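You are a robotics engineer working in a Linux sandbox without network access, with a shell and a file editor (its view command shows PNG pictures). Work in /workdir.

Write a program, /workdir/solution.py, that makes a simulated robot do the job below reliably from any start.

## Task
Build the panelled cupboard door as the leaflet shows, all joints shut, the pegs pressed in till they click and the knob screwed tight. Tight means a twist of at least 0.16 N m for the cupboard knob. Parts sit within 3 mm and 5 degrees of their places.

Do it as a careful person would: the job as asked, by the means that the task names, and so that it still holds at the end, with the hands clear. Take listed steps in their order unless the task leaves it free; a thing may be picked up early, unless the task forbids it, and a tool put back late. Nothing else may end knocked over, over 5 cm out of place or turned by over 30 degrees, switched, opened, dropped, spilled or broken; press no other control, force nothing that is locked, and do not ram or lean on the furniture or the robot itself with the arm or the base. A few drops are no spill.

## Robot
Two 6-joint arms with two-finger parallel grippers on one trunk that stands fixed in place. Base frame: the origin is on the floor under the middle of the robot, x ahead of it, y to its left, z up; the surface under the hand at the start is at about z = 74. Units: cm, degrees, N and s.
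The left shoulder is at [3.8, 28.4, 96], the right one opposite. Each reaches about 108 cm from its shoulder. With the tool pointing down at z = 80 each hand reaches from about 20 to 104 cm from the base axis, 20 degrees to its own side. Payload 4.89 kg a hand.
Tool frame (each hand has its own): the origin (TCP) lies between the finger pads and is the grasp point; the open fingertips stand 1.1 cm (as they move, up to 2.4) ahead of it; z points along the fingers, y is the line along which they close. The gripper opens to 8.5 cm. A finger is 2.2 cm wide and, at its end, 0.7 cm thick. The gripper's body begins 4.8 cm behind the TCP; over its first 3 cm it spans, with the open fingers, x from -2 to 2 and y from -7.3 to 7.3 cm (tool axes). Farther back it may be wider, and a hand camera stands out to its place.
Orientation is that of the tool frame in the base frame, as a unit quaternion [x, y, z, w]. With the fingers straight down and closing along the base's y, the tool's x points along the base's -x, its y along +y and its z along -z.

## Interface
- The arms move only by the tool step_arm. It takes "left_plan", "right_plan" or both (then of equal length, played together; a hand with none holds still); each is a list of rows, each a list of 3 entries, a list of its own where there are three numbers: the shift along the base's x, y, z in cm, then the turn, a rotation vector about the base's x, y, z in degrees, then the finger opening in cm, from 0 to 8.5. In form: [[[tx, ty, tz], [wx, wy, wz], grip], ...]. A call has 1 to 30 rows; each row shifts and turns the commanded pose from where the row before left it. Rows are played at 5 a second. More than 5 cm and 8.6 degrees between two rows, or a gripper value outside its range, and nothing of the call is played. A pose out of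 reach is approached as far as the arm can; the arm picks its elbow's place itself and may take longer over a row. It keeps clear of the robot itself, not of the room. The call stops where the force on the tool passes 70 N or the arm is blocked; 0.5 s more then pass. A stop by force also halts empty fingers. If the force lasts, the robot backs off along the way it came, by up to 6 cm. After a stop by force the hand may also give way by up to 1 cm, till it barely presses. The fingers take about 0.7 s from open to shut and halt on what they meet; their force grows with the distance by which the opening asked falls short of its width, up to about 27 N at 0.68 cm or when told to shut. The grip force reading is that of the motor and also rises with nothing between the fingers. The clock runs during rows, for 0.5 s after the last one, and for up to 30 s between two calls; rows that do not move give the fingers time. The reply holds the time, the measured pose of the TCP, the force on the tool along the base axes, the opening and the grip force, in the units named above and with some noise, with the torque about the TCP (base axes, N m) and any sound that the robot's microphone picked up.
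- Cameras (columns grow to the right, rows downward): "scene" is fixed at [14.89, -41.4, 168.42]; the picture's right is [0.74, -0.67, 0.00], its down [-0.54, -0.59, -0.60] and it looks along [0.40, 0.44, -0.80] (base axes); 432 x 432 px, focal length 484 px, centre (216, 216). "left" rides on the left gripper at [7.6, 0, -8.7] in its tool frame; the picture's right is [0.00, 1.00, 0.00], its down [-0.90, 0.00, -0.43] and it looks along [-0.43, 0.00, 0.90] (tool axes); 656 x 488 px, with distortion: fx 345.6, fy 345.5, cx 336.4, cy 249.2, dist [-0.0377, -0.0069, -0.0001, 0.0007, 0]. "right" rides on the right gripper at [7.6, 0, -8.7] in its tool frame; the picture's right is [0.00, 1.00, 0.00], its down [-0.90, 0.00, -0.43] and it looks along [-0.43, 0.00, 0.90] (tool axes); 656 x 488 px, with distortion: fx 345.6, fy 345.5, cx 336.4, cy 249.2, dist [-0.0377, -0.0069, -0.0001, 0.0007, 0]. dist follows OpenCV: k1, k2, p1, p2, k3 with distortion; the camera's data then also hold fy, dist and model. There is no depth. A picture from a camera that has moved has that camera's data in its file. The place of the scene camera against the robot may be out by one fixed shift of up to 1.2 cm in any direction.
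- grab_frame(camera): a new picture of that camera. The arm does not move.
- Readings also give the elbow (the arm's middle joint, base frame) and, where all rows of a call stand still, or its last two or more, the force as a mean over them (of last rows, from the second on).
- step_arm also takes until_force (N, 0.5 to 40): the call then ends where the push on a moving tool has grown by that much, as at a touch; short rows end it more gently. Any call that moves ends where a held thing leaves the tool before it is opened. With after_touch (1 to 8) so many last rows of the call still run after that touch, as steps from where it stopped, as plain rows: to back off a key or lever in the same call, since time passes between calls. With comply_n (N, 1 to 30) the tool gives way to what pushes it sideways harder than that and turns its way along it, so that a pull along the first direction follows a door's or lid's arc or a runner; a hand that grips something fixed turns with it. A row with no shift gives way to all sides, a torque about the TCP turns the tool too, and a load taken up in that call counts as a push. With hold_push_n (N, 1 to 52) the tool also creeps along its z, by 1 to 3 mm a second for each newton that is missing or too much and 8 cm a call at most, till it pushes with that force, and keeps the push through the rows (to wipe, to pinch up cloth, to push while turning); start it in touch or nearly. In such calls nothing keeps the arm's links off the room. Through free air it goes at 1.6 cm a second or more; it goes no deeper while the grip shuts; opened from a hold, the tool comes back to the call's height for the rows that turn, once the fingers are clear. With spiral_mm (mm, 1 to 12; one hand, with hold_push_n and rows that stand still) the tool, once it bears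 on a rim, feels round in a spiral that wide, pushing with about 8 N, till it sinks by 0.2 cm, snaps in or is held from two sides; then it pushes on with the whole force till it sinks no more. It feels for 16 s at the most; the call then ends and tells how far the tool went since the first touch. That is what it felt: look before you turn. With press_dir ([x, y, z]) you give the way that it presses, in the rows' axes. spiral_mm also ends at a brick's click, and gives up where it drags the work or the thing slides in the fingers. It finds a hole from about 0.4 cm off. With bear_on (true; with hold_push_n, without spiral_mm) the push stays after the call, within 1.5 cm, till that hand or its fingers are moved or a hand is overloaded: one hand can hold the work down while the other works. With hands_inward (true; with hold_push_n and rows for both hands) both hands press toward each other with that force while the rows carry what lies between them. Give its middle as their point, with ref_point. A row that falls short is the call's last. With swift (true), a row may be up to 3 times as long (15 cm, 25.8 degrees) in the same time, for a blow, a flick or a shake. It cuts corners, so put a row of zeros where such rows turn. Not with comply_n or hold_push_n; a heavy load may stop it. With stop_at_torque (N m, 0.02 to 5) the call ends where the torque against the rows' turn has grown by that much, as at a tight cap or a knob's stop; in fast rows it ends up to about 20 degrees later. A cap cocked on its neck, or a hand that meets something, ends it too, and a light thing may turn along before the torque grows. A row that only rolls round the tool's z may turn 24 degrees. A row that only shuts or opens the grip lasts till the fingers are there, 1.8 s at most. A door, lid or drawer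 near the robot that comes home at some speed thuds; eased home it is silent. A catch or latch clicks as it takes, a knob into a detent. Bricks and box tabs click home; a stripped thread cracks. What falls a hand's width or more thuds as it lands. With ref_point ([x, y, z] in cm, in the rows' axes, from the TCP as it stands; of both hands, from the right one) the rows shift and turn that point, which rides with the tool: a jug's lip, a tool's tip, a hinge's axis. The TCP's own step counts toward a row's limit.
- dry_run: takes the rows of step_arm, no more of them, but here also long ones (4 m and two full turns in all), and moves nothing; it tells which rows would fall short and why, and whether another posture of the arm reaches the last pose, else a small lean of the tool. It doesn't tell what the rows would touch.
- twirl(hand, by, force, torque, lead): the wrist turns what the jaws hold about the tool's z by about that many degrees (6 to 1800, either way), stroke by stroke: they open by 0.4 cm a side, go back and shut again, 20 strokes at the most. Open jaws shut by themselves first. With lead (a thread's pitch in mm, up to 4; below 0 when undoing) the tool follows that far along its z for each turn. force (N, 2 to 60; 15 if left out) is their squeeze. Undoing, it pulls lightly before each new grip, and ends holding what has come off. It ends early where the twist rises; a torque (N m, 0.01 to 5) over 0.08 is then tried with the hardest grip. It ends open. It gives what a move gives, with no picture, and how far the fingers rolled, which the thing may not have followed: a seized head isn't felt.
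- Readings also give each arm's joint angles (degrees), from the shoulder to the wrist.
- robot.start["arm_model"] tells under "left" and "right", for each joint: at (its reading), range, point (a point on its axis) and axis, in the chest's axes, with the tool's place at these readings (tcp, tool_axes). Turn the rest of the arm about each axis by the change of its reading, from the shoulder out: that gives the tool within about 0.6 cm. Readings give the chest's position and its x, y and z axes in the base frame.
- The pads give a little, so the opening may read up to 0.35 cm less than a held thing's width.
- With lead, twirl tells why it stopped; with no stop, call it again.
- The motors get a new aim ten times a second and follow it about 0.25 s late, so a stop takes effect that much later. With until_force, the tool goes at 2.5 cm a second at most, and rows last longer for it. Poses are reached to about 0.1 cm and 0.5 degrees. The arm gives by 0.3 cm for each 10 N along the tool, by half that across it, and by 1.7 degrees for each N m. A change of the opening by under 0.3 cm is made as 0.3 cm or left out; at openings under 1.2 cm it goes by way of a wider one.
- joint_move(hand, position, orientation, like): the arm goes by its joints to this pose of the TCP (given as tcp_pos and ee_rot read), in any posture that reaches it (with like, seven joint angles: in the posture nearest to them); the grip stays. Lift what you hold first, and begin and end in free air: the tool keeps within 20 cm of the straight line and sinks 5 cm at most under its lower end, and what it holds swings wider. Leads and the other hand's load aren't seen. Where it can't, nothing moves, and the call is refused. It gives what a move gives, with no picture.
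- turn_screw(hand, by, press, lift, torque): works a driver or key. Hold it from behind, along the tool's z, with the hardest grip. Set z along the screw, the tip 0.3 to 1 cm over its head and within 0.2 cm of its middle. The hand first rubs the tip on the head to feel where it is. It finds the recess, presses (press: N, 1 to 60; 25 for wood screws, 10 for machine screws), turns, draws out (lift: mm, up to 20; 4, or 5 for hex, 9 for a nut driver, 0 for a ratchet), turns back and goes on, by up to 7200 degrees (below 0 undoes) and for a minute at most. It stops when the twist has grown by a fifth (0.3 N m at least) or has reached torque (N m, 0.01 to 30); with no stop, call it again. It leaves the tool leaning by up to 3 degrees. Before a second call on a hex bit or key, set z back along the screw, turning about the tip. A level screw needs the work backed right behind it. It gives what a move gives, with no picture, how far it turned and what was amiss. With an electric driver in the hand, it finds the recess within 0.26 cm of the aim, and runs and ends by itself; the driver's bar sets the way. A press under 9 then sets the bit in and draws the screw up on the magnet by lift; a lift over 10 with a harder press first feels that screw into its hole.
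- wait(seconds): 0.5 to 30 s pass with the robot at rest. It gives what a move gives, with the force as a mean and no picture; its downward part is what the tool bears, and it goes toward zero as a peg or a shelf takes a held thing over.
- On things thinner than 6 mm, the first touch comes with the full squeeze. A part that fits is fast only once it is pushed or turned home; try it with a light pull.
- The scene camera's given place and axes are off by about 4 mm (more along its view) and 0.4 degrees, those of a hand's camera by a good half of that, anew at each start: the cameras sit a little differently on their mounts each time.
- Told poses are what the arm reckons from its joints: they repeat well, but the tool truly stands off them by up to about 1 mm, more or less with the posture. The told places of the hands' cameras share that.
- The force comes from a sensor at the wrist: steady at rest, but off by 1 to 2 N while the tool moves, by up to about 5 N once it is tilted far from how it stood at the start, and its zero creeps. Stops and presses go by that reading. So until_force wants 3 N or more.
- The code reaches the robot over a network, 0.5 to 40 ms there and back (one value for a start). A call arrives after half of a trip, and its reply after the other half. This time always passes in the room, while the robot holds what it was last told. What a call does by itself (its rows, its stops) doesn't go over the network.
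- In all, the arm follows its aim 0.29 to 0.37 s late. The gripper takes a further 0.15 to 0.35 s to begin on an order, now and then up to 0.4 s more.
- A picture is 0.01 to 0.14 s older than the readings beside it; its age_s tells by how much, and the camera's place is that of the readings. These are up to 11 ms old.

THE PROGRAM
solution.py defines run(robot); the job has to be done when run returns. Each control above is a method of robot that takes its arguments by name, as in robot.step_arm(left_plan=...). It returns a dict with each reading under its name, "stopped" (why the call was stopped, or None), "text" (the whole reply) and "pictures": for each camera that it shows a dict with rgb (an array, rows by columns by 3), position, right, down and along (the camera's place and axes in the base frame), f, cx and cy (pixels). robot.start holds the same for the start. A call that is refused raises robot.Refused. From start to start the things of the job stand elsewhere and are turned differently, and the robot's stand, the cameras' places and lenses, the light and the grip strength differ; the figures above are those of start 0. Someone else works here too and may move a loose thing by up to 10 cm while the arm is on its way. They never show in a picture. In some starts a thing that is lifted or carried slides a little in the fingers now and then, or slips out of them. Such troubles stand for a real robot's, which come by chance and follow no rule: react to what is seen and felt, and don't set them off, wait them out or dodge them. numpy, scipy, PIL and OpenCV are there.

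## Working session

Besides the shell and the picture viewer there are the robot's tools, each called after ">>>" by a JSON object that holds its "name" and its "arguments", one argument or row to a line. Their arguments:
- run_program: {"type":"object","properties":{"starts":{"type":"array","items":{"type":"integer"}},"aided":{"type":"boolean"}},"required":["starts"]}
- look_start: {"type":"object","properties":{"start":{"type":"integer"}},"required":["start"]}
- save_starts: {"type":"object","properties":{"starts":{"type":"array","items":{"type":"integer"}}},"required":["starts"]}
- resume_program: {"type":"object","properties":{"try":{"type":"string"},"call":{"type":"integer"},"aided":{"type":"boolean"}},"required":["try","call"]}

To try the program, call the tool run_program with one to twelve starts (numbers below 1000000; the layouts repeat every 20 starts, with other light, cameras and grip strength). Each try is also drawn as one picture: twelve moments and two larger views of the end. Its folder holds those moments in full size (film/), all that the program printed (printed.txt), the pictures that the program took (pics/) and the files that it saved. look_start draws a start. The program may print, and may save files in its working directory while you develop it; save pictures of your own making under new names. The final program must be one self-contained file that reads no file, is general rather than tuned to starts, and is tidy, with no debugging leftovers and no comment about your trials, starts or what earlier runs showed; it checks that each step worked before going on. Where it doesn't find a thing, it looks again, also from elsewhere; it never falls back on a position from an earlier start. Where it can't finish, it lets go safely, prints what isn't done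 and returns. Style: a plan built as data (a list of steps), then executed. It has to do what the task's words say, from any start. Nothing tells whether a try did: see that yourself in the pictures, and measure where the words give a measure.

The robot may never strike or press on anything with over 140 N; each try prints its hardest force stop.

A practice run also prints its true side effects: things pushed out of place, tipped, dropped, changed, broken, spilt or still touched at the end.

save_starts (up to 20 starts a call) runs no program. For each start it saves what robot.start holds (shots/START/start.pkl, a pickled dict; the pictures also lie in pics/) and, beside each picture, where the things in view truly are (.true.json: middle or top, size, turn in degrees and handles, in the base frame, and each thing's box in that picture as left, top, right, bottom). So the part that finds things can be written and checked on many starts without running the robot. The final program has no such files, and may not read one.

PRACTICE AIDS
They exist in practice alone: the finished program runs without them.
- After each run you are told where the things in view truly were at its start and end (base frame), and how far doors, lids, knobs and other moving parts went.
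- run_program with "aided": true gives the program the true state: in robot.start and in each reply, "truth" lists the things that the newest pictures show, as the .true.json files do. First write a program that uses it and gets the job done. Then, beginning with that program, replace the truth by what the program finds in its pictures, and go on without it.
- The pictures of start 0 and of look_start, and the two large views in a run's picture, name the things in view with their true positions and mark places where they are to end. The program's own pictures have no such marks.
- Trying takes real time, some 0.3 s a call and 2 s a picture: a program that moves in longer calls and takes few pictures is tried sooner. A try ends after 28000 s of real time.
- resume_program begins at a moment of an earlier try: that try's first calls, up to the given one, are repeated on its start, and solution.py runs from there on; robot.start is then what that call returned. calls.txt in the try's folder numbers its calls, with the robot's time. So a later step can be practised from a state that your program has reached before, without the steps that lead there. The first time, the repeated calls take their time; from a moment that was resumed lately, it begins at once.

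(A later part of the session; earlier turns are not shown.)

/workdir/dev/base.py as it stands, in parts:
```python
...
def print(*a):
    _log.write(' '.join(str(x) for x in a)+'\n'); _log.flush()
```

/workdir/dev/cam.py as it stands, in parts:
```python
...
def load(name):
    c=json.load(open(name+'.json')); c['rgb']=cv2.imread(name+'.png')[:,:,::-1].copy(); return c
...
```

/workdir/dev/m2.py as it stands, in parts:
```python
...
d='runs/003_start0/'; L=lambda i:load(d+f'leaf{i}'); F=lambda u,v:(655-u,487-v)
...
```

```bash
cd /workdir && cat dev/base.py dev/common.py dev/t_find.py dev/t_groove.py dev/t_cal.py dev/t_knob.py; cat view/layouts.txt | head -80
```

```text
import numpy as np, cv2, json, pickle
from scipy.spatial.transform import Rotation as Rot
DOWN=Rot.from_quat([0,1,0,0])
def ori(yaw=0,pitch=0):
    # yaw about base z, pitch>0 points the fingers forward (before yaw)
    return Rot.from_euler('z',yaw,degrees=True)*Rot.from_euler('y',-pitch,degrees=True)*DOWN
class R:
    def __init__(s,robot):
        s.r=robot; s.last=robot.start; s.grip={'left':8.5,'right':8.5}; s.n=0; s.cut=60
    def pos(s,h): return np.array(s.last[h+'_tcp_pos'],float)
    def rot(s,h): return Rot.from_quat(s.last[h+'_ee_rot'])
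    def rows(s,h,p,q,g=None,step=4.5,ang=8):
        g=s.grip[h] if g is None else g; s.grip[h]=g
        d=np.array(p,float)-s.pos(h); w=np.zeros(3) if q is None else (q*s.rot(h).inv()).as_rotvec(degrees=True)
        n=int(max(1,np.ceil(np.linalg.norm(d)/step),np.ceil(np.linalg.norm(w)/ang)))
        return [[list(map(float,d/n)),list(map(float,w/n)),float(g)]]*n
    def go(s,h,p,q=None,g=None,step=4.5,ang=8,**k):
        rows=s.rows(h,p,q,g,step,ang)
        for i in range(0,len(rows),30):
            s.last=s.r.step_arm(**{h+'_plan':rows[i:i+30]},**k)
            if s.last['stopped']: print('STOP',s.last['stopped']); break
        return s.last
    def snap(s,h,name):
        r=s.r.grab_frame(camera=h); p=r['pictures'][h]
        cv2.imwrite(f'{name}.png',p['rgb'][:,:,::-1]); json.dump({k:(v.tolist() if hasattr(v,'tolist') else v) for k,v in p.items() if k!='rgb'},open(name+'.json','w'))
        return p
    def lookat(s,h,target,dist,yaw,pitch):
        q=ori(yaw,pitch); along=q.apply([-.43,0,.903]); cam=np.array(target)-along*dist
        return cam-q.apply([7.6,0,-8.7]),q
    def show(s,h,tag=''):
        o=s.last; std={'stopped','text','clock','truth','pictures','chest position','chest axes','stops so far','arm_model'}
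        extra={k:v for k,v in o.items() if k not in std and not k.startswith(('left_','right_','stopped')) and 'joints allow' not in k}
        q=(s.rot(h)*DOWN.inv()).as_euler('xyz',degrees=True).round(1)
        print(f"{tag:10s} t{o['clock']} p{o[h+'_tcp_pos']} r{q.tolist()} F{o[h+'_contact_force']} M{o[h+'_moment']} g{o[h+'_opening']}/{o[h+'_grasp_force']}",(o['stopped'] or '')[:s.cut],extra or '')
    def step(s,h,d=(0,0,0),w=(0,0,0),g=None,n=1,tag=None,**k):
        g=s.grip[h] if g is None else g; s.grip[h]=g
        s.last=s.r.step_arm(**{h+'_plan':[[[float(x)/n for x in d],[float(x)/n for x in w],float(g)]]*n},**k)
        if tag: s.show(h,tag)
        return s.last
    def truth(s,names=None,cam='scene'):
        T=s.r.grab_frame(camera=cam)['truth']
        for t in T:
            if names is None or any(n in t['name'] for n in names): print('    ',t['name'],t['centre'],t['yaw'],t['tilt'])
        return T
def tip(g): return 2.4-(5.69-np.sqrt(5.715**2-(g/2-.52)**2))*.956
_log=open('log.txt','w')
def print(*a):
    _log.write(' '.join(str(x) for x in a)+'\n'); _log.flush()
import sys,glob,json,time; sys.path.insert(0,'/workdir/dev')
from cam import load
from sol import *
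from layouts import truth
def gridpts(xs,ys,z):
    X,Y=np.meshgrid(xs,ys,indexing='ij'); return np.dstack([X,Y,X*0+z])
def survey(s,mounts=None):
    V=[]
    for f in sorted(glob.glob(f'/workdir/data/{s}/sv*.png')):
        h=f[:-4].split('_')[-1]
        v=View(load(f[:-4]),8.5,np.zeros(6) if mounts is None else mounts[h]); v.hand=h; v.set_tint(gridpts(np.arange(58,86),np.arange(-40,41),74)); V.append(v)
    return V
def mytruth(s):
    out=[]
    for t in truth(s):
        add={'hinge stile':180,'knob stile':180,'end rail':90,'dark middle rail':90,'raised panel':90}.get(t['name'],0)
        out.append((t['name'],np.array([*t['centre'][:2],wrap(t['yaw']+add)])))
    return out
from common import *
KS={'hinge stile':STILE,'knob stile':STILE,'end rail':RAIL,'dark middle rail':DARK_RAIL,'raised panel':PANEL,'joint peg block':BLOCK,'cupboard knob':KNOB}
for s in map(int,sys.argv[1:]):
    t0=time.time(); V=survey(s); bat=find_batten(V); B=find_table(V,bat); L=find_leaflet(V,bat)
    bat2,q=fit(BATTEN,bat,V)
    for v in V: v.hide(L)
    print(s,(B-bat[:2,None]).ravel(),bat2.round(2),round(q,2),end=' | ')
    T=[(n,p) for n,p in mytruth(s) if n in KS]
    taken=[(BATTEN,bat2)]
    for kind,n,h in ((STILE,2,2.7),(PANEL,2,2),(BLOCK,1,2),(RAIL,3,2.4),(KNOB,1,2.2)):
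        ch=Chart(V,B+(-2,2),h,.4)
        like=ch.like(kind.colour) if kind is not KNOB else ch.like(kind.colour,(.35,.04,.05))
        if kind is RAIL: like=np.maximum(like,ch.like(DARK_RAIL.colour))
        for i in range(n+1):
            for k,p in taken: like=like*(outside(k,to_local(p,ch.points))>.5)
            sc,p=ch.match(kind,like,range(0,180,5) if kind is not KNOB else [0],-1.*(ch.points[...,0]>B[0,1]-1.5))
            if i==n: print(f'[{sc:.2f}]',end=' '); break
            q=0
            if kind is not KNOB:
                p,q=max((fit(kind,p+(0,0,f),V) for f in ((0,180) if kind is STILE else (0,))),key=lambda r:r[1])
            taken.append((kind,p))
            nm,tp=min(T,key=lambda t:np.hypot(*(t[1]-p)[:2]))
            e=np.hypot(*(tp-p)[:2]); a=wrap(p[2]-tp[2],360 if kind is STILE else 180)*(kind is not KNOB)
            print(f"{sc:.2f}/{q:.2f}"+(f' !!{nm} {e:.1f} {a:.0f}' if e>.6 or abs(a)>1.5 or KS[nm].boxes!=kind.boxes else ''),end=' ')
    print(round(time.time()-t0,1))
from common import *
import pickle,sol
KS={'hinge stile':STILE,'knob stile':STILE,'end rail':RAIL,'dark middle rail':DARK_RAIL,'raised panel':PANEL,'joint peg block':BLOCK}
G={1:[],-1:[]}; IM={1:[],-1:[]}
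for s in map(int,sys.argv[1:]):
    M=pickle.load(open(f'/workdir/data/mount{s}.pkl','rb'))
    V=[View(load(f'/workdir/data/{s}/cal{k}_left'),8.5,M['left']) for k in range(8)]
    T=[(n,KS[n],p) for n,p in mytruth(s) if n in KS]
    for n,k,p in T:
        O=[(kk,pp) for _,kk,pp in T if pp is not p]
        if n=='end rail':
            p,q=fit(k,p,V,O)
            if q<.5: continue
            for view, side in itertools.product(V, (1, -1)):
                prof=to_world(p, corners(np.linspace(-5, 5, 15), (2 * side,), np.arange(2.6,0,-.2))).reshape(15,-1,3)
                out=turn(p[2])[:, 1] * side; facing=(view.position - prof[7,4]) @ out / np.linalg.norm(view.position - prof[7,4]) ** 2 * view.focal[0]
                v,ok=view.sample(np.log(view.rgb[...,0]+5),prof); ok=ok.all(1)&~covered(prof[:,8]+out*.1,view.position,O)
                if facing>4 and ok.sum()>7:
                    m=np.median(v[ok],0); G[side].append(np.append(facing,m-m[2]))
                    P=to_world(p, corners(np.linspace(-7,7,140), (2 * side,), np.arange(3.7,-1,-.1))).reshape(140,-1,3).transpose(1,0,2)
                    IM[side].append(view.sample(view.rgb,P)[0][:,:,::-1])
np.set_printoptions(suppress=True,linewidth=200)
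for k,v in G.items():
    v=np.array(v); print(k,len(v),v.mean(0).round(2),v.std(0).round(2))
    d=np.minimum(v[:,1+2:1+4].mean(1),9)-v[:,1+5:1+8].mean(1); d2=(v[:,3:5].mean(1)+v[:,11:13].mean(1))/2-v[:,6:9].mean(1)
    print(np.sort(d).round(2)); print(np.sort(d2).round(2))
rows=[np.hstack(IM[k][i:i+12]) for k in (1,-1) for i in (0,12)]
cv2.imwrite('view/a.png',np.clip(np.vstack([r for r in rows if r.shape==rows[0].shape])*1.4,0,255).astype(np.uint8))
from common import *
import pickle
KS={'hinge stile':STILE,'knob stile':STILE,'end rail':RAIL,'dark middle rail':DARK_RAIL,'raised panel':PANEL,'joint peg block':BLOCK}
np.set_printoptions(suppress=True,linewidth=200)
for s in map(int,sys.argv[1:]):
    T=[(KS[n],p) for n,p in mytruth(s) if n in KS]; M={}; line=f'{s}'
    for h in SIDE:
        V=[View(load(f'/workdir/data/{s}/cal{k}_{h}'),8.5,np.zeros(6)) for k in range(8)]
        c=np.mean([v.position for v in V],0)[:2]
        near=[t for t in T if np.hypot(*(t[1][:2]-c))<22]
        m=calibrate(V,near); M[h]=np.zeros(6) if m is None else m; line+=f' {h[0]} {None if m is None else m.round(2)}'
    pickle.dump(M,open(f'/workdir/data/mount{s}.pkl','wb'))
    V=survey(s,M); bat=find_batten(V); B=find_table(V,bat); L=find_leaflet(V,bat)
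    for v in V: v.hide(L)
    F=[(k,fit(k,p,V)[0]) for k,p in T]; E=np.array([f[1]-t[1] for f,t in zip(F,T)])
    t0=time.time(); sc,p=find_knob(V,B+(1,-1),F+[(BATTEN,bat)]); tp=[p for n,p in mytruth(s) if 'cupboard' in n][0]; t1=time.time()-t0
    sc2,p2=find_knob(V,B+(1,-1),F+[(BATTEN,bat),(KNOB,tp)])
    print(line,'| err',abs(E).max(0).round(2),'| knob',round(sc,2),(p-tp)[:2].round(2),round(sc2,2),round(t1,1),flush=True)
from common import *
import pickle,sol
KS={'hinge stile':STILE,'knob stile':STILE,'end rail':RAIL,'dark middle rail':DARK_RAIL,'raised panel':PANEL,'joint peg block':BLOCK}
def make(kw,rin,sw,mode,din=.15,dout=.3):
  def ks(views, places):
    ways = np.array([turn(angle)[:, 0] for angle in range(0, 360, 30)])
    total, count = np.zeros((len(places),12,2)), np.zeros((len(places),12,1))
    for view in views:
        seen = np.flatnonzero(view.sample(view.red, places + (0, 0, 2.6))[1])
        w=np.minimum(cv2.GaussianBlur(view.tint[...,1]+view.tint[...,2],(0,0),1.5),.05)
        light = np.minimum(view.tint[..., 0], .5)
        for chunk in np.array_split(seen, len(seen) // 9000 + 1):
            rays = places[chunk] - view.position
            slope = rays @ ways.T / (-rays[:, 2:] - 2.6)
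            radius, height = KNOB_PROFILE[(KNOB_PROFILE[:, 0] + slope[..., None] * KNOB_PROFILE[:, 1]).argmax(-1)].T
            rim = places[chunk, None] + ways * radius.T[..., None] + height.T[..., None] * (0, 0, 1)
            (inner, _), (outer, shown) = (view.sample(light, rim + ways * step) for step in (-din, dout))
            wi=view.sample(w,places[chunk,None]+ways*rin+(0,0,3.))[0]; wo=view.sample(w,rim+ways*.7)[0]
            total[chunk] += np.dstack([np.tanh((outer - inner) / .15),np.tanh((wo-wi)/sw)]) * shown[...,None]
            count[chunk] += shown[...,None]
    c=total/(count+.3); a,b=c.mean(1).T
    if mode==0: return (a+kw*b)/(1+kw)
    if mode==1: return np.sqrt(np.maximum(a,0)*np.maximum(b,0))
    if mode==2: return (c@(1,kw)/(1+kw)).mean(1)-.5*(c@(1,kw)/(1+kw)).std(1)
  return ks
VAR=[(1,.8,.1,0),(1,.8,.2,0),(1,.8,.1,1),(1,.8,.2,1),(1,.8,.1,2),(1,.8,.15,2),(2,.8,.15,2),(1,.5,.15,2)]
for s in map(int,sys.argv[1:]):
    T=[(KS[n],p) for n,p in mytruth(s) if n in KS]; M=pickle.load(open(f'/workdir/data/mount{s}.pkl','rb'))
    V=survey(s,M); bat=find_batten(V); B=find_table(V,bat); L=find_leaflet(V,bat)
    for v in V: v.hide(L)
    tp=[p for n,p in mytruth(s) if 'cupboard' in n][0]; line=f'{s:2d} '
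    for var in VAR:
        sol.knob_scores=make(*var)
        sc,p=find_knob(V,tp[:2,None]+(-1,1),[]); sc2,p2=find_knob(V,B+(1,-1),T+[(BATTEN,bat),(KNOB,tp)])
        line+=f'| {sc:.2f} {sc2:.2f} {np.hypot(*(p-tp)[:2]):.1f}'
    print(line,flush=True)
start 0 16 [65.05, 18.98, 101.97] [61.17, -31.15, 103.23] [ 14.89 -41.4  168.42] [0.01, 0.01, 95.99]
    hinge stile [66.2, 3.6, 75.3] [31.0, 4.4, 2.7] -44.0 0 [74.0, 76.7]
    knob stile [77.8, -35.7, 75.9] [31.0, 4.4, 3.8] 172.0 0 [74.0, 77.8]
    end rail [53.2, 44.4, 75.3] [4.0, 17.6, 2.7] -160.0 0 [74.0, 76.7]
    dark middle rail [68.7, 46.4, 75.3] [4.0, 17.6, 2.7] 14.0 0 [74.0, 76.7]
    end rail [60.1, 26.5, 75.3] [4.0, 17.6, 2.7] 104.0 0 [74.0, 76.7]
    raised panel [82.0, 42.6, 75.3] [9.7, 13.4, 2.7] -178.0 0 [74.0, 76.7]
    raised panel [57.3, -20.9, 75.3] [9.7, 13.4, 2.7] -111.0 0 [74.0, 76.7]
    cupboard knob [91.9, -24.3, 75.6] [3.0, 3.0, 3.2] -133.0 0 [74.0, 77.2]
    joint peg block [72.7, -17.9, 75.0] [10.8, 7.2, 2.0] -99.0 0 [74.0, 76.0]
    door leaflet [93.7, 2.4, 87.3] [42.0, 19.3, 26.5] -93.0 0 [74.0, 100.5]
start 1 15 [55.7, 43.2, 109.02] [66.46, -14.67, 100.17] [ -1.79 150.63 186.79] [0.01, 0.0, 95.99]
    hinge stile [82.0, 13.3, 75.3] [31.0, 4.4, 2.7] -97.0 0 [74.0, 76.7]
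    knob stile [84.2, -28.5, 75.9] [31.0, 4.4, 3.8] 9.0 0 [74.0, 77.8]
    end rail [63.6, 32.1, 75.3] [4.0, 17.6, 2.7] -135.0 0 [74.0, 76.7]
    dark middle rail [60.4, 52.5, 75.3] [4.0, 17.6, 2.7] 171.0 0 [74.0, 76.7]
    end rail [77.8, 56.7, 75.3] [4.0, 17.6, 2.7] -128.0 0 [74.0, 76.7]
    raised panel [80.7, 40.9, 75.3] [9.7, 13.4, 2.7] 175.0 0 [74.0, 76.7]
    raised panel [66.5, 14.0, 75.3] [9.7, 13.4, 2.7] 52.0 0 [74.0, 76.7]
    cupboard knob [62.1, -22.5, 75.6] [3.0, 3.0, 3.2] 146.0 0 [74.0, 77.2]
    joint peg block [67.4, -6.4, 75.0] [10.8, 7.2, 2.0] -68.0 0 [74.0, 76.0]
start 2 16 [55.45, 7.94, 106.68] [66.47, -35.21, 106.63] [  9.43  63.47 150.18] [0.01, -0.01, 95.99]
    hinge stile [68.0, -0.1, 75.3] [31.0, 4.4, 2.7] -91.0 0 [74.0, 76.7]
    knob stile [57.0, -43.2, 75.9] [31.0, 4.4, 3.8] -178.0 0 [74.0, 77.8]
    end rail [53.5, 2.8, 75.3] [4.0, 17.6, 2.7] 144.0 0 [74.0, 76.7]
    dark middle rail [46.0, 22.6, 75.3] [4.0, 17.6, 2.7] 33.0 0 [74.0, 76.7]
    end rail [48.7, 43.6, 75.3] [4.0, 17.6, 2.7] -104.0 0 [74.0, 76.7]
    raised panel [80.0, 38.8, 75.3] [9.7, 13.4, 2.7] -68.0 0 [74.0, 76.7]
    raised panel [49.2, -24.0, 75.3] [9.7, 13.4, 2.7] -81.0 0 [74.0, 76.7]
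    cupboard knob [46.2, -9.6, 75.6] [3.0, 3.0, 3.2] 9.0 0 [74.0, 77.2]
    joint peg block [69.2, -26.3, 75.0] [10.8, 7.2, 2.0] -113.0 0 [74.0, 76.0]
    door leaflet [84.6, 3.1, 87.3] [42.0, 19.3, 26.5] -90.0 0 [74.0, 100.5]
start 3 15 [62.07, 18.38, 108.02] [67.51, -42.59, 107.27] [ 35.26 -13.96 182.1 ] [-0.0, 0.01, 96.0]
    hinge stile [77.5, 1.3, 75.3] [31.0, 4.4, 2.7] -91.0 0 [74.0, 76.7]
    knob stile [72.1, -40.8, 75.9] [31.0, 4.4, 3.8] 178.0 0 [74.0, 77.8]
    end rail [57.6, 21.6, 75.3] [4.0, 17.6, 2.7] -117.0 0 [74.0, 76.7]
    dark middle rail [64.7, 36.8, 75.3] [4.0, 17.6, 2.7] -100.0 0 [74.0, 76.7]
    end rail [63.5, 3.8, 75.3] [4.0, 17.6, 2.7] 139.0 0 [74.0, 76.7]
    raised panel [74.4, 23.8, 75.3] [9.7, 13.4, 2.7] 90.0 0 [74.0, 76.7]
    raised panel [64.3, -16.4, 75.3] [9.7, 13.4, 2.7] -175.0 0 [74.0, 76.7]
    cupboard knob [50.8, -26.6, 75.6] [3.0, 3.0, 3.2] -130.0 0 [74.0, 77.2]
    joint peg block [78.1, -28.7, 75.0] [10.8, 7.2, 2.0] -88.0 0 [74.0, 76.0]
start 4 15 [58.72, 33.47, 102.33] [64.31, -23.97, 103.37] [ 34.72  92.53 141.72] [0.0, 0.0, 96.0]
    hinge stile [77.8, 9.7, 75.3] [31.0, 4.4, 2.7] -91.0 0 [74.0, 76.7]
    knob stile [71.5, -27.9, 75.9] [31.0, 4.4, 3.8] 10.0 0 [74.0, 77.8]
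    end rail [62.5, 15.1, 75.3] [4.0, 17.6, 2.7] 71.0 0 [74.0, 76.7]
    dark middle rail [70.4, 30.6, 75.3] [4.0, 17.6, 2.7] 4.0 0 [74.0, 76.7]
    end rail [59.8, 53.5, 75.3] [4.0, 17.6, 2.7] -122.0 0 [74.0, 76.7]
    raised panel [82.0, 47.5, 75.3] [9.7, 13.4, 2.7] -97.0 0 [74.0, 76.7]
    raised panel [64.4, -1.9, 75.3] [9.7, 13.4, 2.7] 78.0 0 [74.0, 76.7]
    cupboard knob [53.6, -17.3, 75.6] [3.0, 3.0, 3.2] 33.0 0 [74.0, 77.2]
    joint peg block [70.7, -15.8, 75.0] [10.8, 7.2, 2.0] -86.0 0 [74.0, 76.0]
start 5 16 [53.43, 16.73, 108.87] [66.08, -38.51, 108.0] [   8.4  -110.06  162.02] [0.0, -0.01, 95.99]
    hinge stile [69.4, -3.0, 75.3] [31.0, 4.4, 2.7] -90.0 0 [74.0, 76.7]
    knob stile [62.3, -44.6, 75.9] [31.0, 4.4, 3.8] -174.0 0 [74.0, 77.8]
    end rail [50.8, 10.2, 75.3] [4.0, 17.6, 2.7] 52.0 0 [74.0, 76.7]
    dark middle rail [55.9, 30.0, 75.3] [4.0, 17.6, 2.7] -89.0 0 [74.0, 76.7]
    end rail [49.7, 38.8, 75.3] [4.0, 17.6, 2.7] 74.0 0 [74.0, 76.7]
    raised panel [54.9, -8.6, 75.3] [9.7, 13.4, 2.7] 57.0 0 [74.0, 76.7]
    raised panel [47.0, -27.6, 75.3] [9.7, 13.4, 2.7] 166.0 0 [74.0, 76.7]
    cupboard knob [75.6, -28.5, 75.6] [3.0, 3.0, 3.2] -130.0 0 [74.0, 77.2]
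    joint peg block [60.9, -31.3, 75.0] [10.8, 7.2, 2.0] -55.0 0 [74.0, 76.0]
    door leaflet [83.9, -3.0, 87.3] [42.0, 19.3, 26.5] -90.0 0 [74.0, 100.5]
start 6 16 [68.09, 32.78, 100.41] [57.02, -23.43, 101.67] [ 37.52  -4.96 184.8 ] [0.0, -0.0, 95.99]
    hinge stile [78.4, 8.8, 75.3] [31.0, 4.4, 2.7] -92.0 0 [74.0, 76.7]
    knob stile [70.0, -26.2, 75.9] [31.0, 4.4, 3.8] -176.0 0 [74.0, 77.8]
    end rail [63.0, 24.7, 75.3] [4.0, 17.6, 2.7] 171.0 0 [74.0, 76.7]
    dark middle rail [54.0, 28.8, 75.3] [4.0, 17.6, 2.7] -176.0 0 [74.0, 76.7]
    end rail [58.5, 53.5, 75.3] [4.0, 17.6, 2.7] -62.0 0 [74.0, 76.7]
    raised panel [83.8, 45.9, 75.3] [9.7, 13.4, 2.7] 49.0 0 [74.0, 76.7]
    raised panel [56.7, -1.2, 75.3] [9.7, 13.4, 2.7] 149.0 0 [74.0, 76.7]
    cupboard knob [64.5, 12.5, 75.6] [3.0, 3.0, 3.2] -179.0 0 [74.0, 77.2]
    joint peg block [75.1, -14.9, 75.0] [10.8, 7.2, 2.0] -92.0 0 [74.0, 76.0]
    door leaflet [94.3, 13.3, 87.3] [42.0, 19.3, 26.5] -88.0 0 [74.0, 100.5]
start 7 15 [60.65, 20.92, 104.65] [63.62, -29.61, 106.14] [ -5.91 126.52 181.28] [-0.0, -0.01, 96.0]
    hinge stile [82.1, 4.9, 75.3] [31.0, 4.4, 2.7] -91.0 0 [74.0, 76.7]
    knob stile [71.3, -42.8, 75.9] [31.0, 4.4, 3.8] -176.0 0 [74.0, 77.8]
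    end rail [73.9, 36.5, 75.3] [4.0, 17.6, 2.7] -83.0 0 [74.0, 76.7]
    dark middle rail [65.9, 26.6, 75.3] [4.0, 17.6, 2.7] 68.0 0 [74.0, 76.7]
    end rail [67.3, 9.1, 75.3] [4.0, 17.6, 2.7] 51.0 0 [74.0, 76.7]
```

View /workdir/start0/pics/000_scene.png

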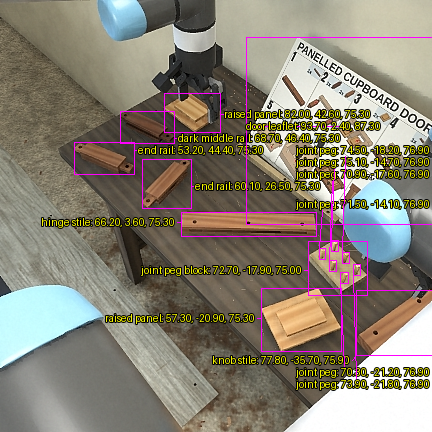

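```bash
cd /workdir && ls view dev runs | head -120; cat dev/layouts.py; cat solution.py | tail -80; cat build.sh
```

```text
dev:
base.py
cam.py
common.py
layouts.py
m1.py
m2.py
m3.py
sol.py
stats.py
t_cal.py
t_find.py
t_groove.py
t_knob.py
t_knobcrop.py
t_map.py
t_mask.py
tile.py

runs:
002_start1
003_start0
004_start0
005_start0
006_start0
007_start0
008_start0
009_start0
010_start0
011_start0
012_start0
013_start0
014_start0
014_start1
014_start2
014_start3
014_start4
014_start5
014_start6
014_start7
014_start8
014_start9
015_start10
015_start11
015_start12
015_start13
015_start14
015_start15
015_start16
015_start17
015_start18
015_start19

view:
a.png
b.png
layouts.png
layouts.txt
leaf.png
leaf0.png
scenes.png
import json,pickle,numpy as np,cv2
def truth(s):
    T={}
    for c in ['scene','left','right']:
        for t in json.load(open(f'shots/{s}/pics/000_{c}.true.json'))['things']:
            T[(t['name'],tuple(t['centre']))]=t
    return list(T.values())
if __name__=='__main__':
    tiles=[]
    for s in range(20):
        T=truth(s); d=pickle.load(open(f'shots/{s}/start.pkl','rb'))
        im=np.full((260,450,3),255,np.uint8)
        P=lambda x,y:(int(225-y*3),int(360-x*3))
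        print('start',s,len(T),d['left_tcp_pos'],d['right_tcp_pos'],d['pictures']['scene']['position'],d['chest position'])
        for t in T:
            if t['name']!='joint peg': print('   ',t['name'],t['centre'],t['size'],t['yaw'],t['tilt'],t['foot_top_z'])
            a=np.radians(t['yaw']);R=np.array([[np.cos(a),-np.sin(a)],[np.sin(a),np.cos(a)]])
            pts=np.array([P(*(np.array(t['centre'][:2])+R@np.array([i*t['size'][0]/2,j*t['size'][1]/2]))) for i,j in [(1,1),(1,-1),(-1,-1),(-1,1)]])
            col={'hinge stile':(255,0,0),'knob stile':(0,0,255),'end rail':(0,160,0),'dark middle rail':(0,0,0),'raised panel':(0,160,200)}.get(t['name'],(160,0,160))
            cv2.polylines(im,[pts],True,col,1)
            cv2.line(im,P(*t['centre'][:2]),P(*(np.array(t['centre'][:2])+R@[0,4])),col,1)
        for x in range(40,121,20): cv2.putText(im,str(x),P(x,74),0,.3,(0,0,0))
        for y in range(-60,61,20): cv2.putText(im,str(y),P(36,y),0,.3,(0,0,0))
        cv2.putText(im,str(s),(200,15),0,.5,(0,0,0)); im[-1]=0; im[:,-1]=0
        tiles.append(im)
    cv2.imwrite('view/layouts.png',np.vstack([np.hstack(tiles[i*4:i*4+4]) for i in range(5)]))
    sc=[cv2.imread(f'shots/{s}/pics/000_scene.png') for s in range(20)]
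    print(set(x.shape for x in sc))
    sc=[cv2.resize(x,(432,432)) for x in sc]
    cv2.imwrite('view/scenes.png',np.vstack([np.hstack(sc[i*5:i*5+5]) for i in range(4)]))
DOWN=Rot.from_quat([0,1,0,0])
def ori(yaw=0,pitch=0):
    # yaw about base z, pitch>0 points the fingers forward (before yaw)
    return Rot.from_euler('z',yaw,degrees=True)*Rot.from_euler('y',-pitch,degrees=True)*DOWN
class R:
    def __init__(s,robot):
        s.r=robot; s.last=robot.start; s.grip={'left':8.5,'right':8.5}; s.n=0; s.cut=60
    def pos(s,h): return np.array(s.last[h+'_tcp_pos'],float)
    def rot(s,h): return Rot.from_quat(s.last[h+'_ee_rot'])
    def rows(s,h,p,q,g=None,step=4.5,ang=8):
        g=s.grip[h] if g is None else g; s.grip[h]=g
        d=np.array(p,float)-s.pos(h); w=np.zeros(3) if q is None else (q*s.rot(h).inv()).as_rotvec(degrees=True)
        n=int(max(1,np.ceil(np.linalg.norm(d)/step),np.ceil(np.linalg.norm(w)/ang)))
        return [[list(map(float,d/n)),list(map(float,w/n)),float(g)]]*n
    def go(s,h,p,q=None,g=None,step=4.5,ang=8,**k):
        rows=s.rows(h,p,q,g,step,ang)
        for i in range(0,len(rows),30):
            s.last=s.r.step_arm(**{h+'_plan':rows[i:i+30]},**k)
            if s.last['stopped']: print('STOP',s.last['stopped']); break
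        return s.last
    def snap(s,h,name):
        r=s.r.grab_frame(camera=h); p=r['pictures'][h]
        cv2.imwrite(f'{name}.png',p['rgb'][:,:,::-1]); json.dump({k:(v.tolist() if hasattr(v,'tolist') else v) for k,v in p.items() if k!='rgb'},open(name+'.json','w'))
        return p
    def lookat(s,h,target,dist,yaw,pitch):
        q=ori(yaw,pitch); along=q.apply([-.43,0,.903]); cam=np.array(target)-along*dist
        return cam-q.apply([7.6,0,-8.7]),q
    def show(s,h,tag=''):
        o=s.last; std={'stopped','text','clock','truth','pictures','chest position','chest axes','stops so far','arm_model'}
        extra={k:v for k,v in o.items() if k not in std and not k.startswith(('left_','right_','stopped')) and 'joints allow' not in k}
        q=(s.rot(h)*DOWN.inv()).as_euler('xyz',degrees=True).round(1)
        print(f"{tag:10s} t{o['clock']} p{o[h+'_tcp_pos']} r{q.tolist()} F{o[h+'_contact_force']} M{o[h+'_moment']} g{o[h+'_opening']}/{o[h+'_grasp_force']}",(o['stopped'] or '')[:s.cut],extra or '')
    def step(s,h,d=(0,0,0),w=(0,0,0),g=None,n=1,tag=None,**k):
        g=s.grip[h] if g is None else g; s.grip[h]=g
        s.last=s.r.step_arm(**{h+'_plan':[[[float(x)/n for x in d],[float(x)/n for x in w],float(g)]]*n},**k)
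        if tag: s.show(h,tag)
        return s.last
    def truth(s,names=None,cam='scene'):
        T=s.r.grab_frame(camera=cam)['truth']
        for t in T:
            if names is None or any(n in t['name'] for n in names): print('    ',t['name'],t['centre'],t['yaw'],t['tilt'])
        return T
def tip(g): return 2.4-(5.69-np.sqrt(5.715**2-(g/2-.52)**2))*.956
_log=open('log.txt','w')
def print(*a):
    _log.write(' '.join(str(x) for x in a)+'\n'); _log.flush()
def heading(h,p,q):
    s=1 if h=='left' else -1; z=q.apply([0,0,1]); rel=np.array(p)-24.2*z-[6,42*s,96]; rho=np.hypot(*rel[:2])
    psi=np.arctan2(rel[1],rel[0])+s*np.arcsin(13.4/rho); f=np.array([np.cos(psi),np.sin(psi),0]); a=np.cross(z,[-f[1],f[0],0]); a/=np.linalg.norm(a); w=rel-10*a
    return np.degrees(psi),np.hypot(w@f,w[2])
def run(robot):
    r=R(robot); T={}
    def both(pl,pr,ql,qr):
        a=r.rows('left',pl,ql); b=r.rows('right',pr,qr); n=max(len(a),len(b))
        f=lambda a:[[list(np.array(a[0][0])*len(a)/n),list(np.array(a[0][1])*len(a)/n),8.5]]*n
        r.last=robot.step_arm(left_plan=f(a),right_plan=f(b))
        print(r.last['stopped'],r.last['left_tcp_pos'],r.last['right_tcp_pos'])
    i=0
    for x,z,pt,yl,yr in [(56,114,-10,46,-8),(56,114,-10,14,-38),(74,112,0,14,-38),(74,112,0,46,-8)]:
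        both([x,yl,z],[x,yr,z],ori(0,pt),ori(0,pt))
        r.snap('left',f'sv{i}_left'); r.snap('right',f'sv{i}_right'); i+=1
        for t in r.last['truth']: T[(t['name'],tuple(t['centre']))]=t
    T=list(T.values()); json.dump(T,open('truth.json','w'))
    both([50,52,104],[50,-52,104],ori(),ori())
    for h,s in (('left',1),('right',-1)):
        yaw=[0]
        def to(p,y,g=None):
            if abs(y-yaw[0])>150: r.go(h,(r.pos(h)+p)/2,ori((y+yaw[0])/2),g)
            r.go(h,p,ori(y),g); yaw[0]=y
        t=min((t for t in T if 'rail' in t['name'] or 'stile' in t['name'] or 'panel' in t['name']),key=lambda t:np.hypot(t['centre'][0]-62,t['centre'][1]-s*32))
        c=t['centre']; psi=heading(h,[c[0],c[1],90],ori())[0]; print(t['name'],c,psi)
        for k,(z,y) in enumerate([(92,45),(92,135),(83,135),(83,45),(83,-45),(83,-135),(92,-135),(92,-45)]):
            to(np.array([c[0],c[1],z]),psi+y); r.snap(h,f'cal{k}_{h}')
        to(np.array([c[0],c[1],92]),0)
        for t in T:
            c=t['centre']
            if (h=='right' and t['name'] in('cupboard knob','joint peg block') and c[0]<80) or (h=='left' and t['name']=='hinge stile'):
                p=np.array([c[0]-5,c[1],88.])
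                if heading(h,p,ori())[1]<80: to(p,0); r.snap(h,t['name'].split()[-1]+'_'+h)
        to(np.array([50,52*s,104]),0)
#!/bin/bash
cd /workdir; cat src/[0-9]*.py > ${1:-dev/sol.py}
```

View /workdir/view/layouts.png

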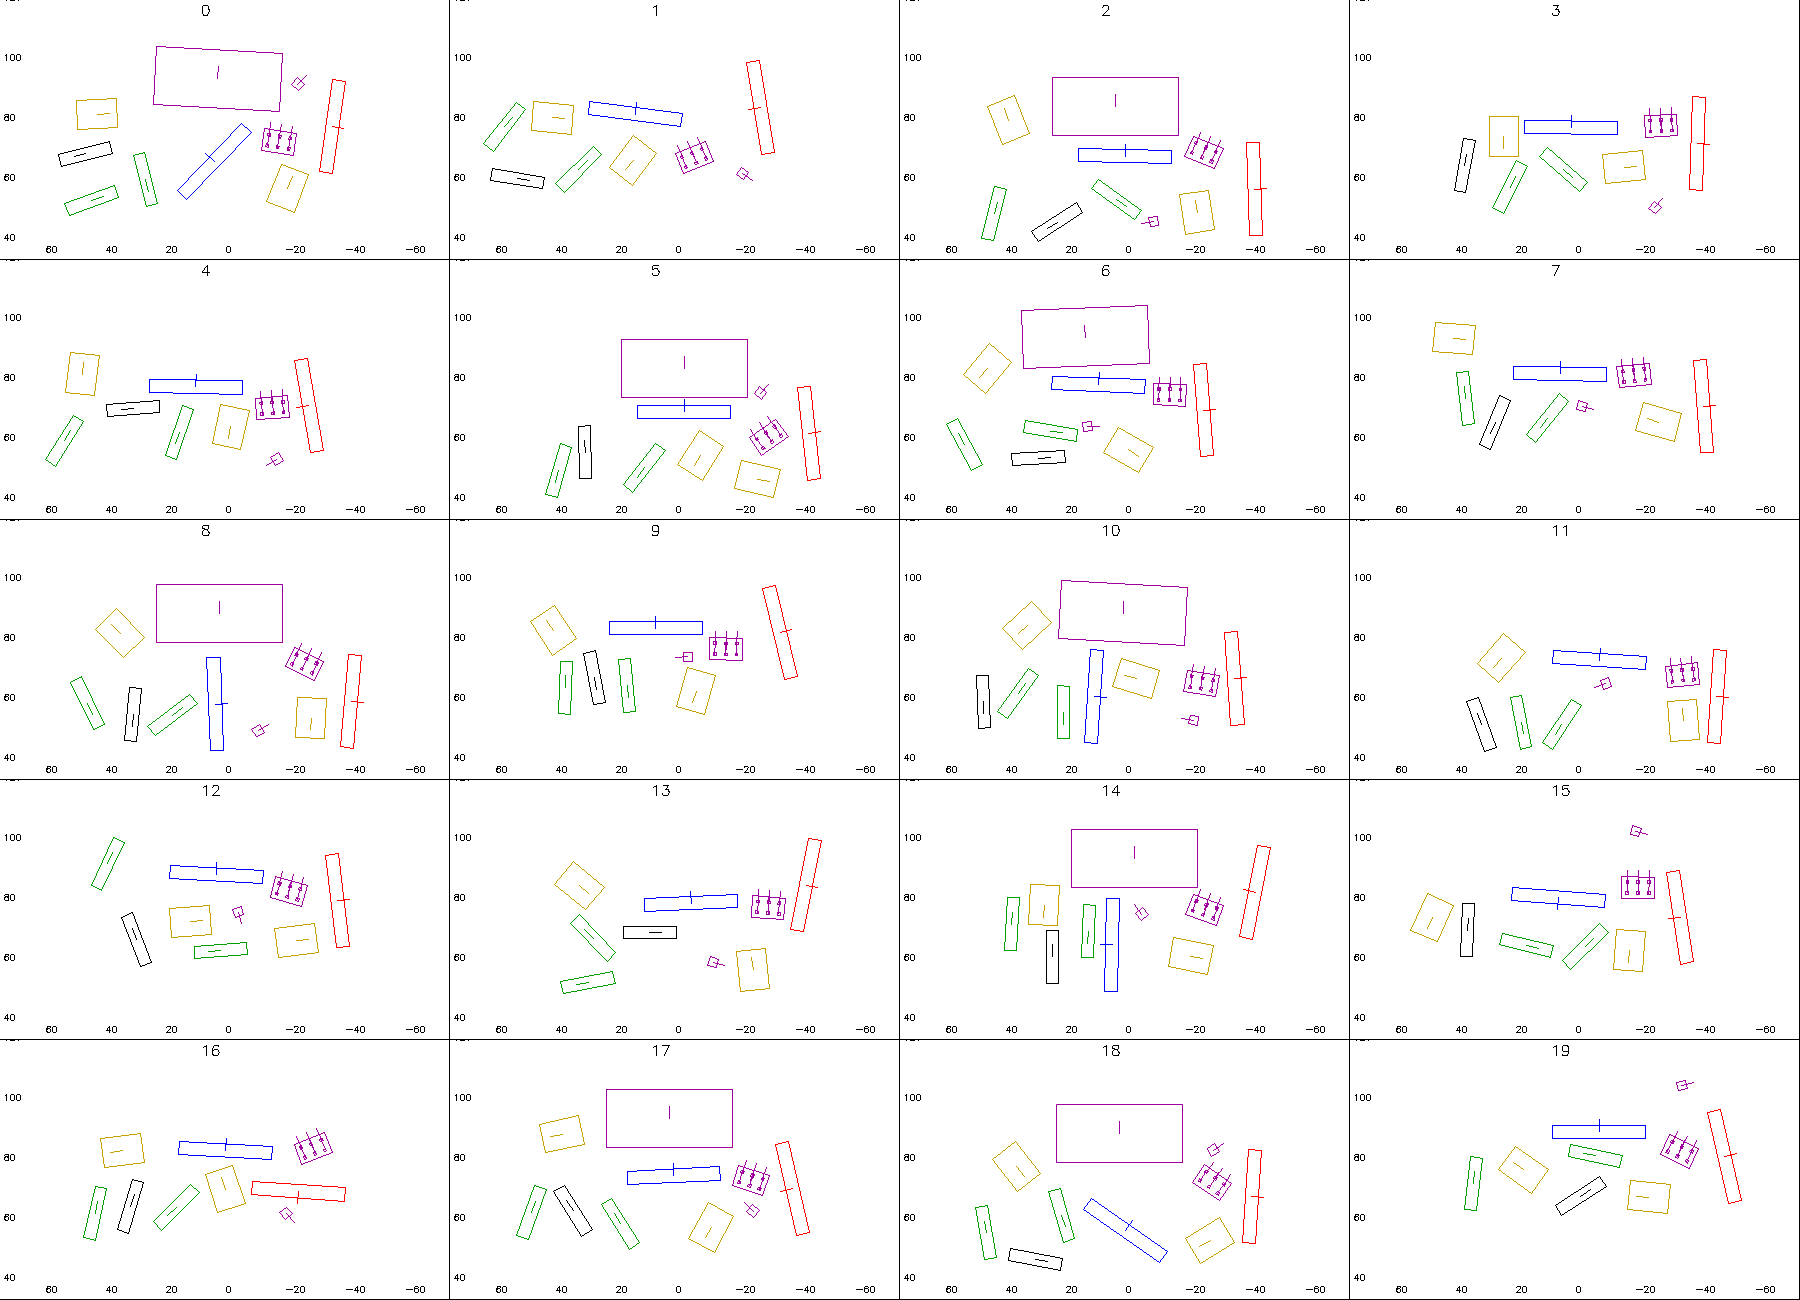

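View /workdir/view/leaf.png

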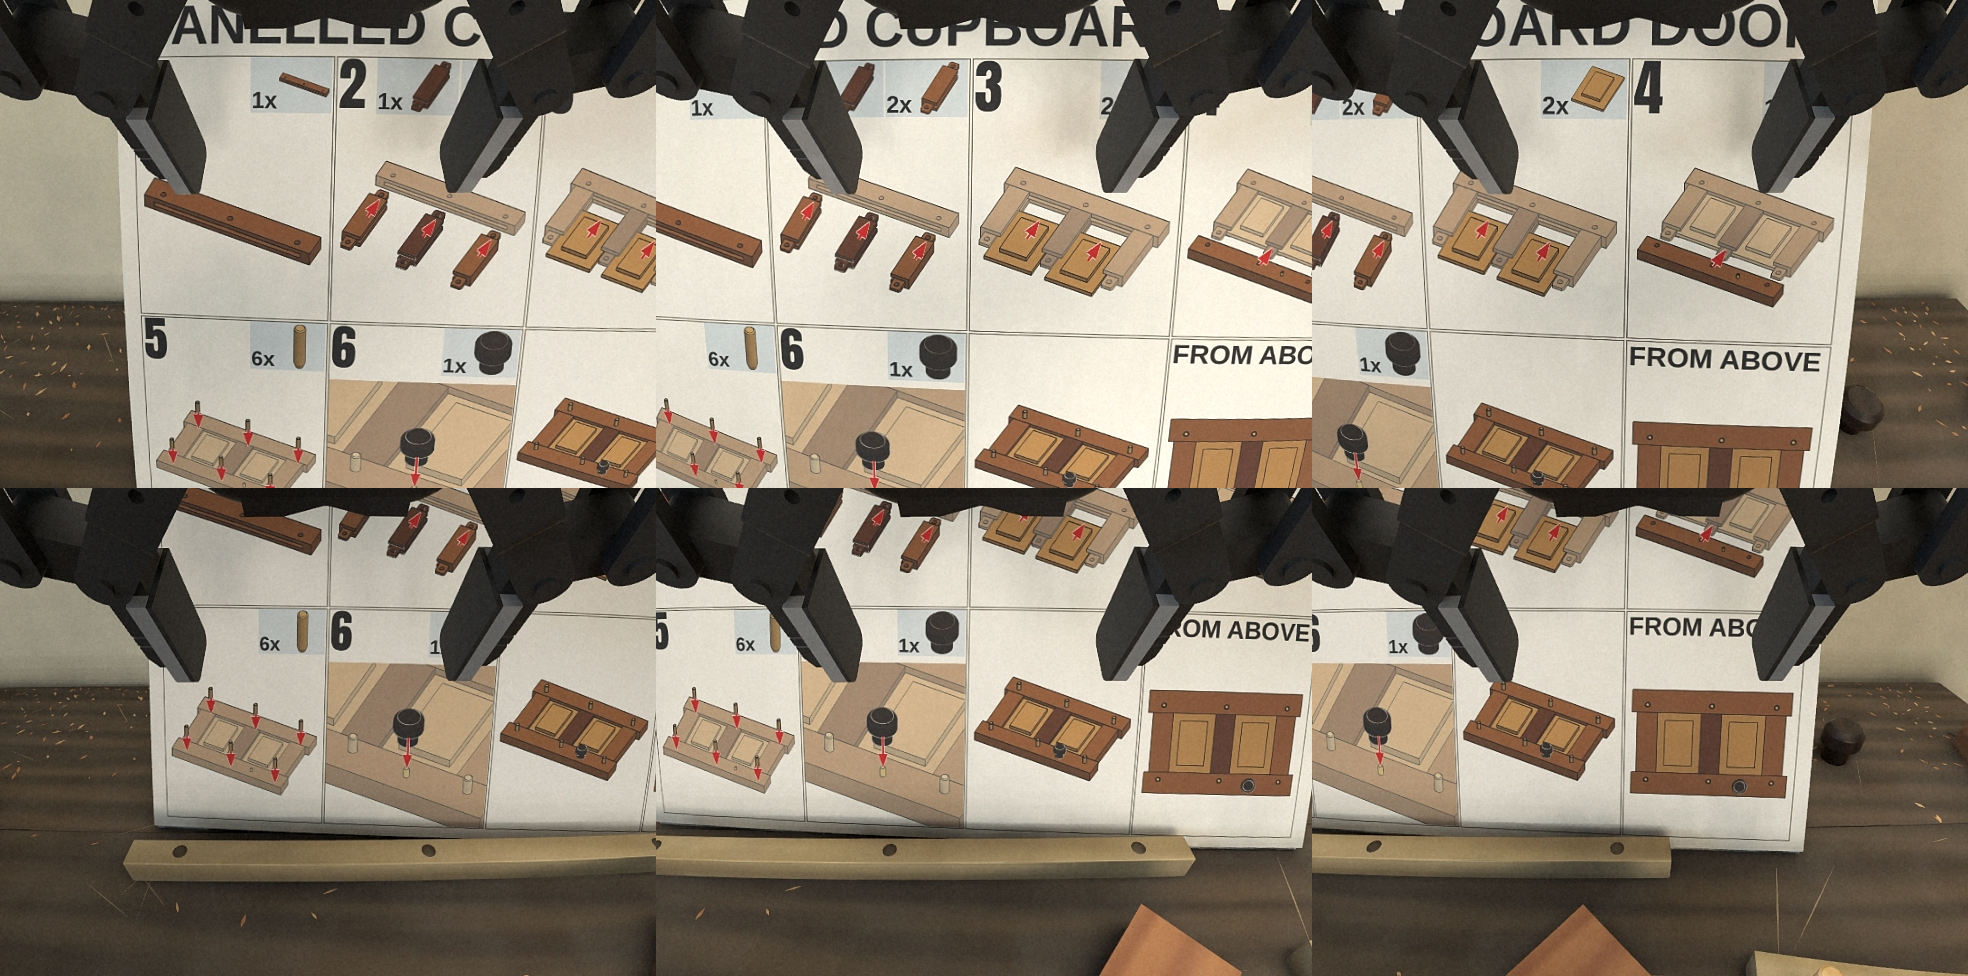

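```bash
cd /workdir && cat dev/m1.py dev/m2.py dev/m3.py; ls runs/013_start0 runs/013_start0/film; python3 -c "
import pickle;d=pickle.load(open('shots/0/start.pkl','rb'));print(d.keys());print(d['arm_model']['left'])"
```

```text
import sys; sys.path.insert(0,'dev')
from cam import *
d='runs/004_start0/'; Z=np.array([0,0,1.])
ims=[]
ex,ey=ax(-44); o=np.array([66.2,3.6,76.7])
ims.append(rect(load(d+'stile_top'),o,ex,ey,(-17,17),(-3,3),50))
ims.append(rect(load(d+'stile_A'),o-2.2*ey-2.7*Z,ex,Z,(-17,17),(-.5,3.2),50))
ims.append(rect(load(d+'stile_A2'),o-2.2*ey-2.7*Z,ex,Z,(-17,17),(-.5,3.2),50))
ex,ey=ax(172); o=np.array([77.8,-35.7,76.7])
ims.append(rect(load(d+'kstile_top'),o,ex,ey,(-17,17),(-3,3),50))
ims.append(rect(load(d+'kstile_B'),o-2.2*ey-2.7*Z,ex,Z,(-17,17),(-.5,3.2),50))
cv2.imwrite('view/a.png',stack(ims))
ims=[]
ex,ey=ax(104); o=np.array([60.1,26.5,76.7])
ims.append(rect(load(d+'rail_top'),o,ey,-ex,(-10,10),(-2.6,2.6),60))
ims.append(rect(load(d+'rail_top'),o-.9*Z,ey,-ex,(-10,10),(-2.6,2.6),60))
ims.append(rect(load(d+'rail_sideB'),o-2*ex-2.7*Z,ey,Z,(-10,10),(-.5,3.2),60))
ims.append(rect(load(d+'rail_end'),o+6.1*ey-2.7*Z,ex,Z,(-4,4),(-.5,3.2),60))
ex,ey=ax(2); o=np.array([82.0,42.6,76.7])
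ims.append(rect(load(d+'panel_side'),o-4.85*ex-2.7*Z,ey,Z,(-8,8),(-.5,3.2),60))
a=stack(ims)
b=stack([rect(load(d+'panel_top'),o,ey,-ex,(-7.5,7.5),(-6,6),50),rect(load(d+'panel_top'),o-1.05*Z,ey,-ex,(-7.5,7.5),(-6,6),50)])
H=max(len(a),len(b)); cv2.imwrite('view/b.png',np.hstack([np.pad(x,((0,H-len(x)),(0,0),(0,0))) for x in (a,b)]))
import sys; sys.path.insert(0,'dev')
from cam import *
def ray(c,uv):
    K=np.array([[c['f'],0,c['cx']],[0,c['fy'],c['cy']],[0,0,1]])
    x,y=cv2.undistortPoints(np.array([[uv]],float),K,np.array(c['dist']))[0,0]
    d=x*np.array(c['right'])+y*np.array(c['down'])+np.array(c['along']); return np.array(c['position']),d/np.linalg.norm(d)
def tri(rs):
    A=sum(np.eye(3)-np.outer(d,d) for o,d in rs); b=sum((np.eye(3)-np.outer(d,d))@o for o,d in rs); return np.linalg.solve(A,b)
d='runs/003_start0/'; L=lambda i:load(d+f'leaf{i}'); F=lambda u,v:(655-u,487-v)
print(tri([ray(L(0),F(117,377)),ray(L(4),F(180,363))]))
print(tri([ray(L(0),F(271,378.5)),ray(L(4),F(429,362)),ray(L(5),F(233,361)),ray(L(6),F(62,358))]))
print(tri([ray(L(0),F(428,377.5)),ray(L(5),F(482,359)),ray(L(6),F(305,359))]))
ims=[rect(L(0),[82,4,75.6],[0,-1,0],[1,0,0],(-19,19),(-4,4),45)]
cv2.imwrite('view/a.png',stack(ims))
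import sys; sys.path.insert(0,'dev')
from cam import *
Z=np.array([0,0,1.]); ims=[]
def row(name,c,yaw):
    ex,ey=ax(yaw); o=np.array([*c,76.7]); L=load(name)
    return np.hstack([rect(L,o+dz*Z,ex,ey,(-8.5,1.2),(-2.8,2.8),65) for dz in (0,1.1)])
ims=[row('runs/011_start0/knob_high',(63.1,7.02),90),row('runs/004_start0/kstile_top',(77.8,-35.7),172),row('runs/004_start0/kstile_B',(77.8,-35.7),172),row('runs/004_start0/knob',(77.8,-35.7),172)]
cv2.imwrite('view/a.png',stack(ims))
a=[cv2.resize(cv2.rotate(cv2.imread(f),cv2.ROTATE_180)[y:y+130,x:x+130],None,fx=4,fy=4,interpolation=cv2.INTER_CUBIC) for f,x,y in [('runs/011_start0/knob_high.png',253,140),('runs/011_start0/knob_over.png',253,130),('runs/004_start0/pegs_side.png',220,180)]]
cv2.imwrite('view/b.png',np.hstack([np.clip(255*(x/255.)**.6,0,255).astype(np.uint8) for x in a]))
runs/013_start0:
calls.txt
film
film.png
knob_tight.json
knob_tight.png
log.txt
pics
printed.txt
solution.py

runs/013_start0/film:
00_299s.png
01_314s.png
02_314s.png
03_362s.png
04_392s.png
05_421s.png
06_421s.png
07_451s.png
08_482s.png
09_509s.png
10_509s.png
11_510s.png
dict_keys(['stopped', 'text', 'clock', 'left_tcp_pos', 'left_ee_rot', 'left_contact_force', 'left_moment', 'left_opening', 'left_grasp_force', 'left_joint angles', 'left_elbow', 'right_tcp_pos', 'right_ee_rot', 'right_contact_force', 'right_moment', 'right_opening', 'right_grasp_force', 'right_joint angles', 'right_elbow', 'chest position', 'chest axes', 'pictures', 'arm_model'])
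{'at': [9.12, 19.27, 0.0, 85.43, 104.71, 90.0, 9.13], 'range': [[-170.0, 170.0], [-95.0, 112.0], [0.0, 0.0], [2.0, 164.0], [-66.0, 273.0], [-170.0, 170.0], [-175.0, 175.0]], 'point': [[6.0, 42.0, 0.0], [3.81, 28.37, 0.0], [3.81, 28.37, 0.0], [19.74, 39.09, 40.12], [57.17, 33.08, 30.18], [55.16, 20.54, 30.18], [65.04, 18.95, 20.18]], 'axis': [[0.0, 0.0, -1.0], [0.1585, 0.9874, 0.0], [0.0, 0.0, 0.0], [0.1585, 0.9874, 0.0], [-0.1585, -0.9874, 0.0], [0.9874, -0.1585, 0.0002], [-0.0002, 0.0, 1.0]], 'slides': [False, False, False, False, False, False, False], 'tcp': [65.04, 18.95, 5.97], 'tool_axes': [[-1.0, -0.0002, -0.0002], [-0.0002, 1.0, 0.0], [0.0002, 0.0, -1.0]]}
```

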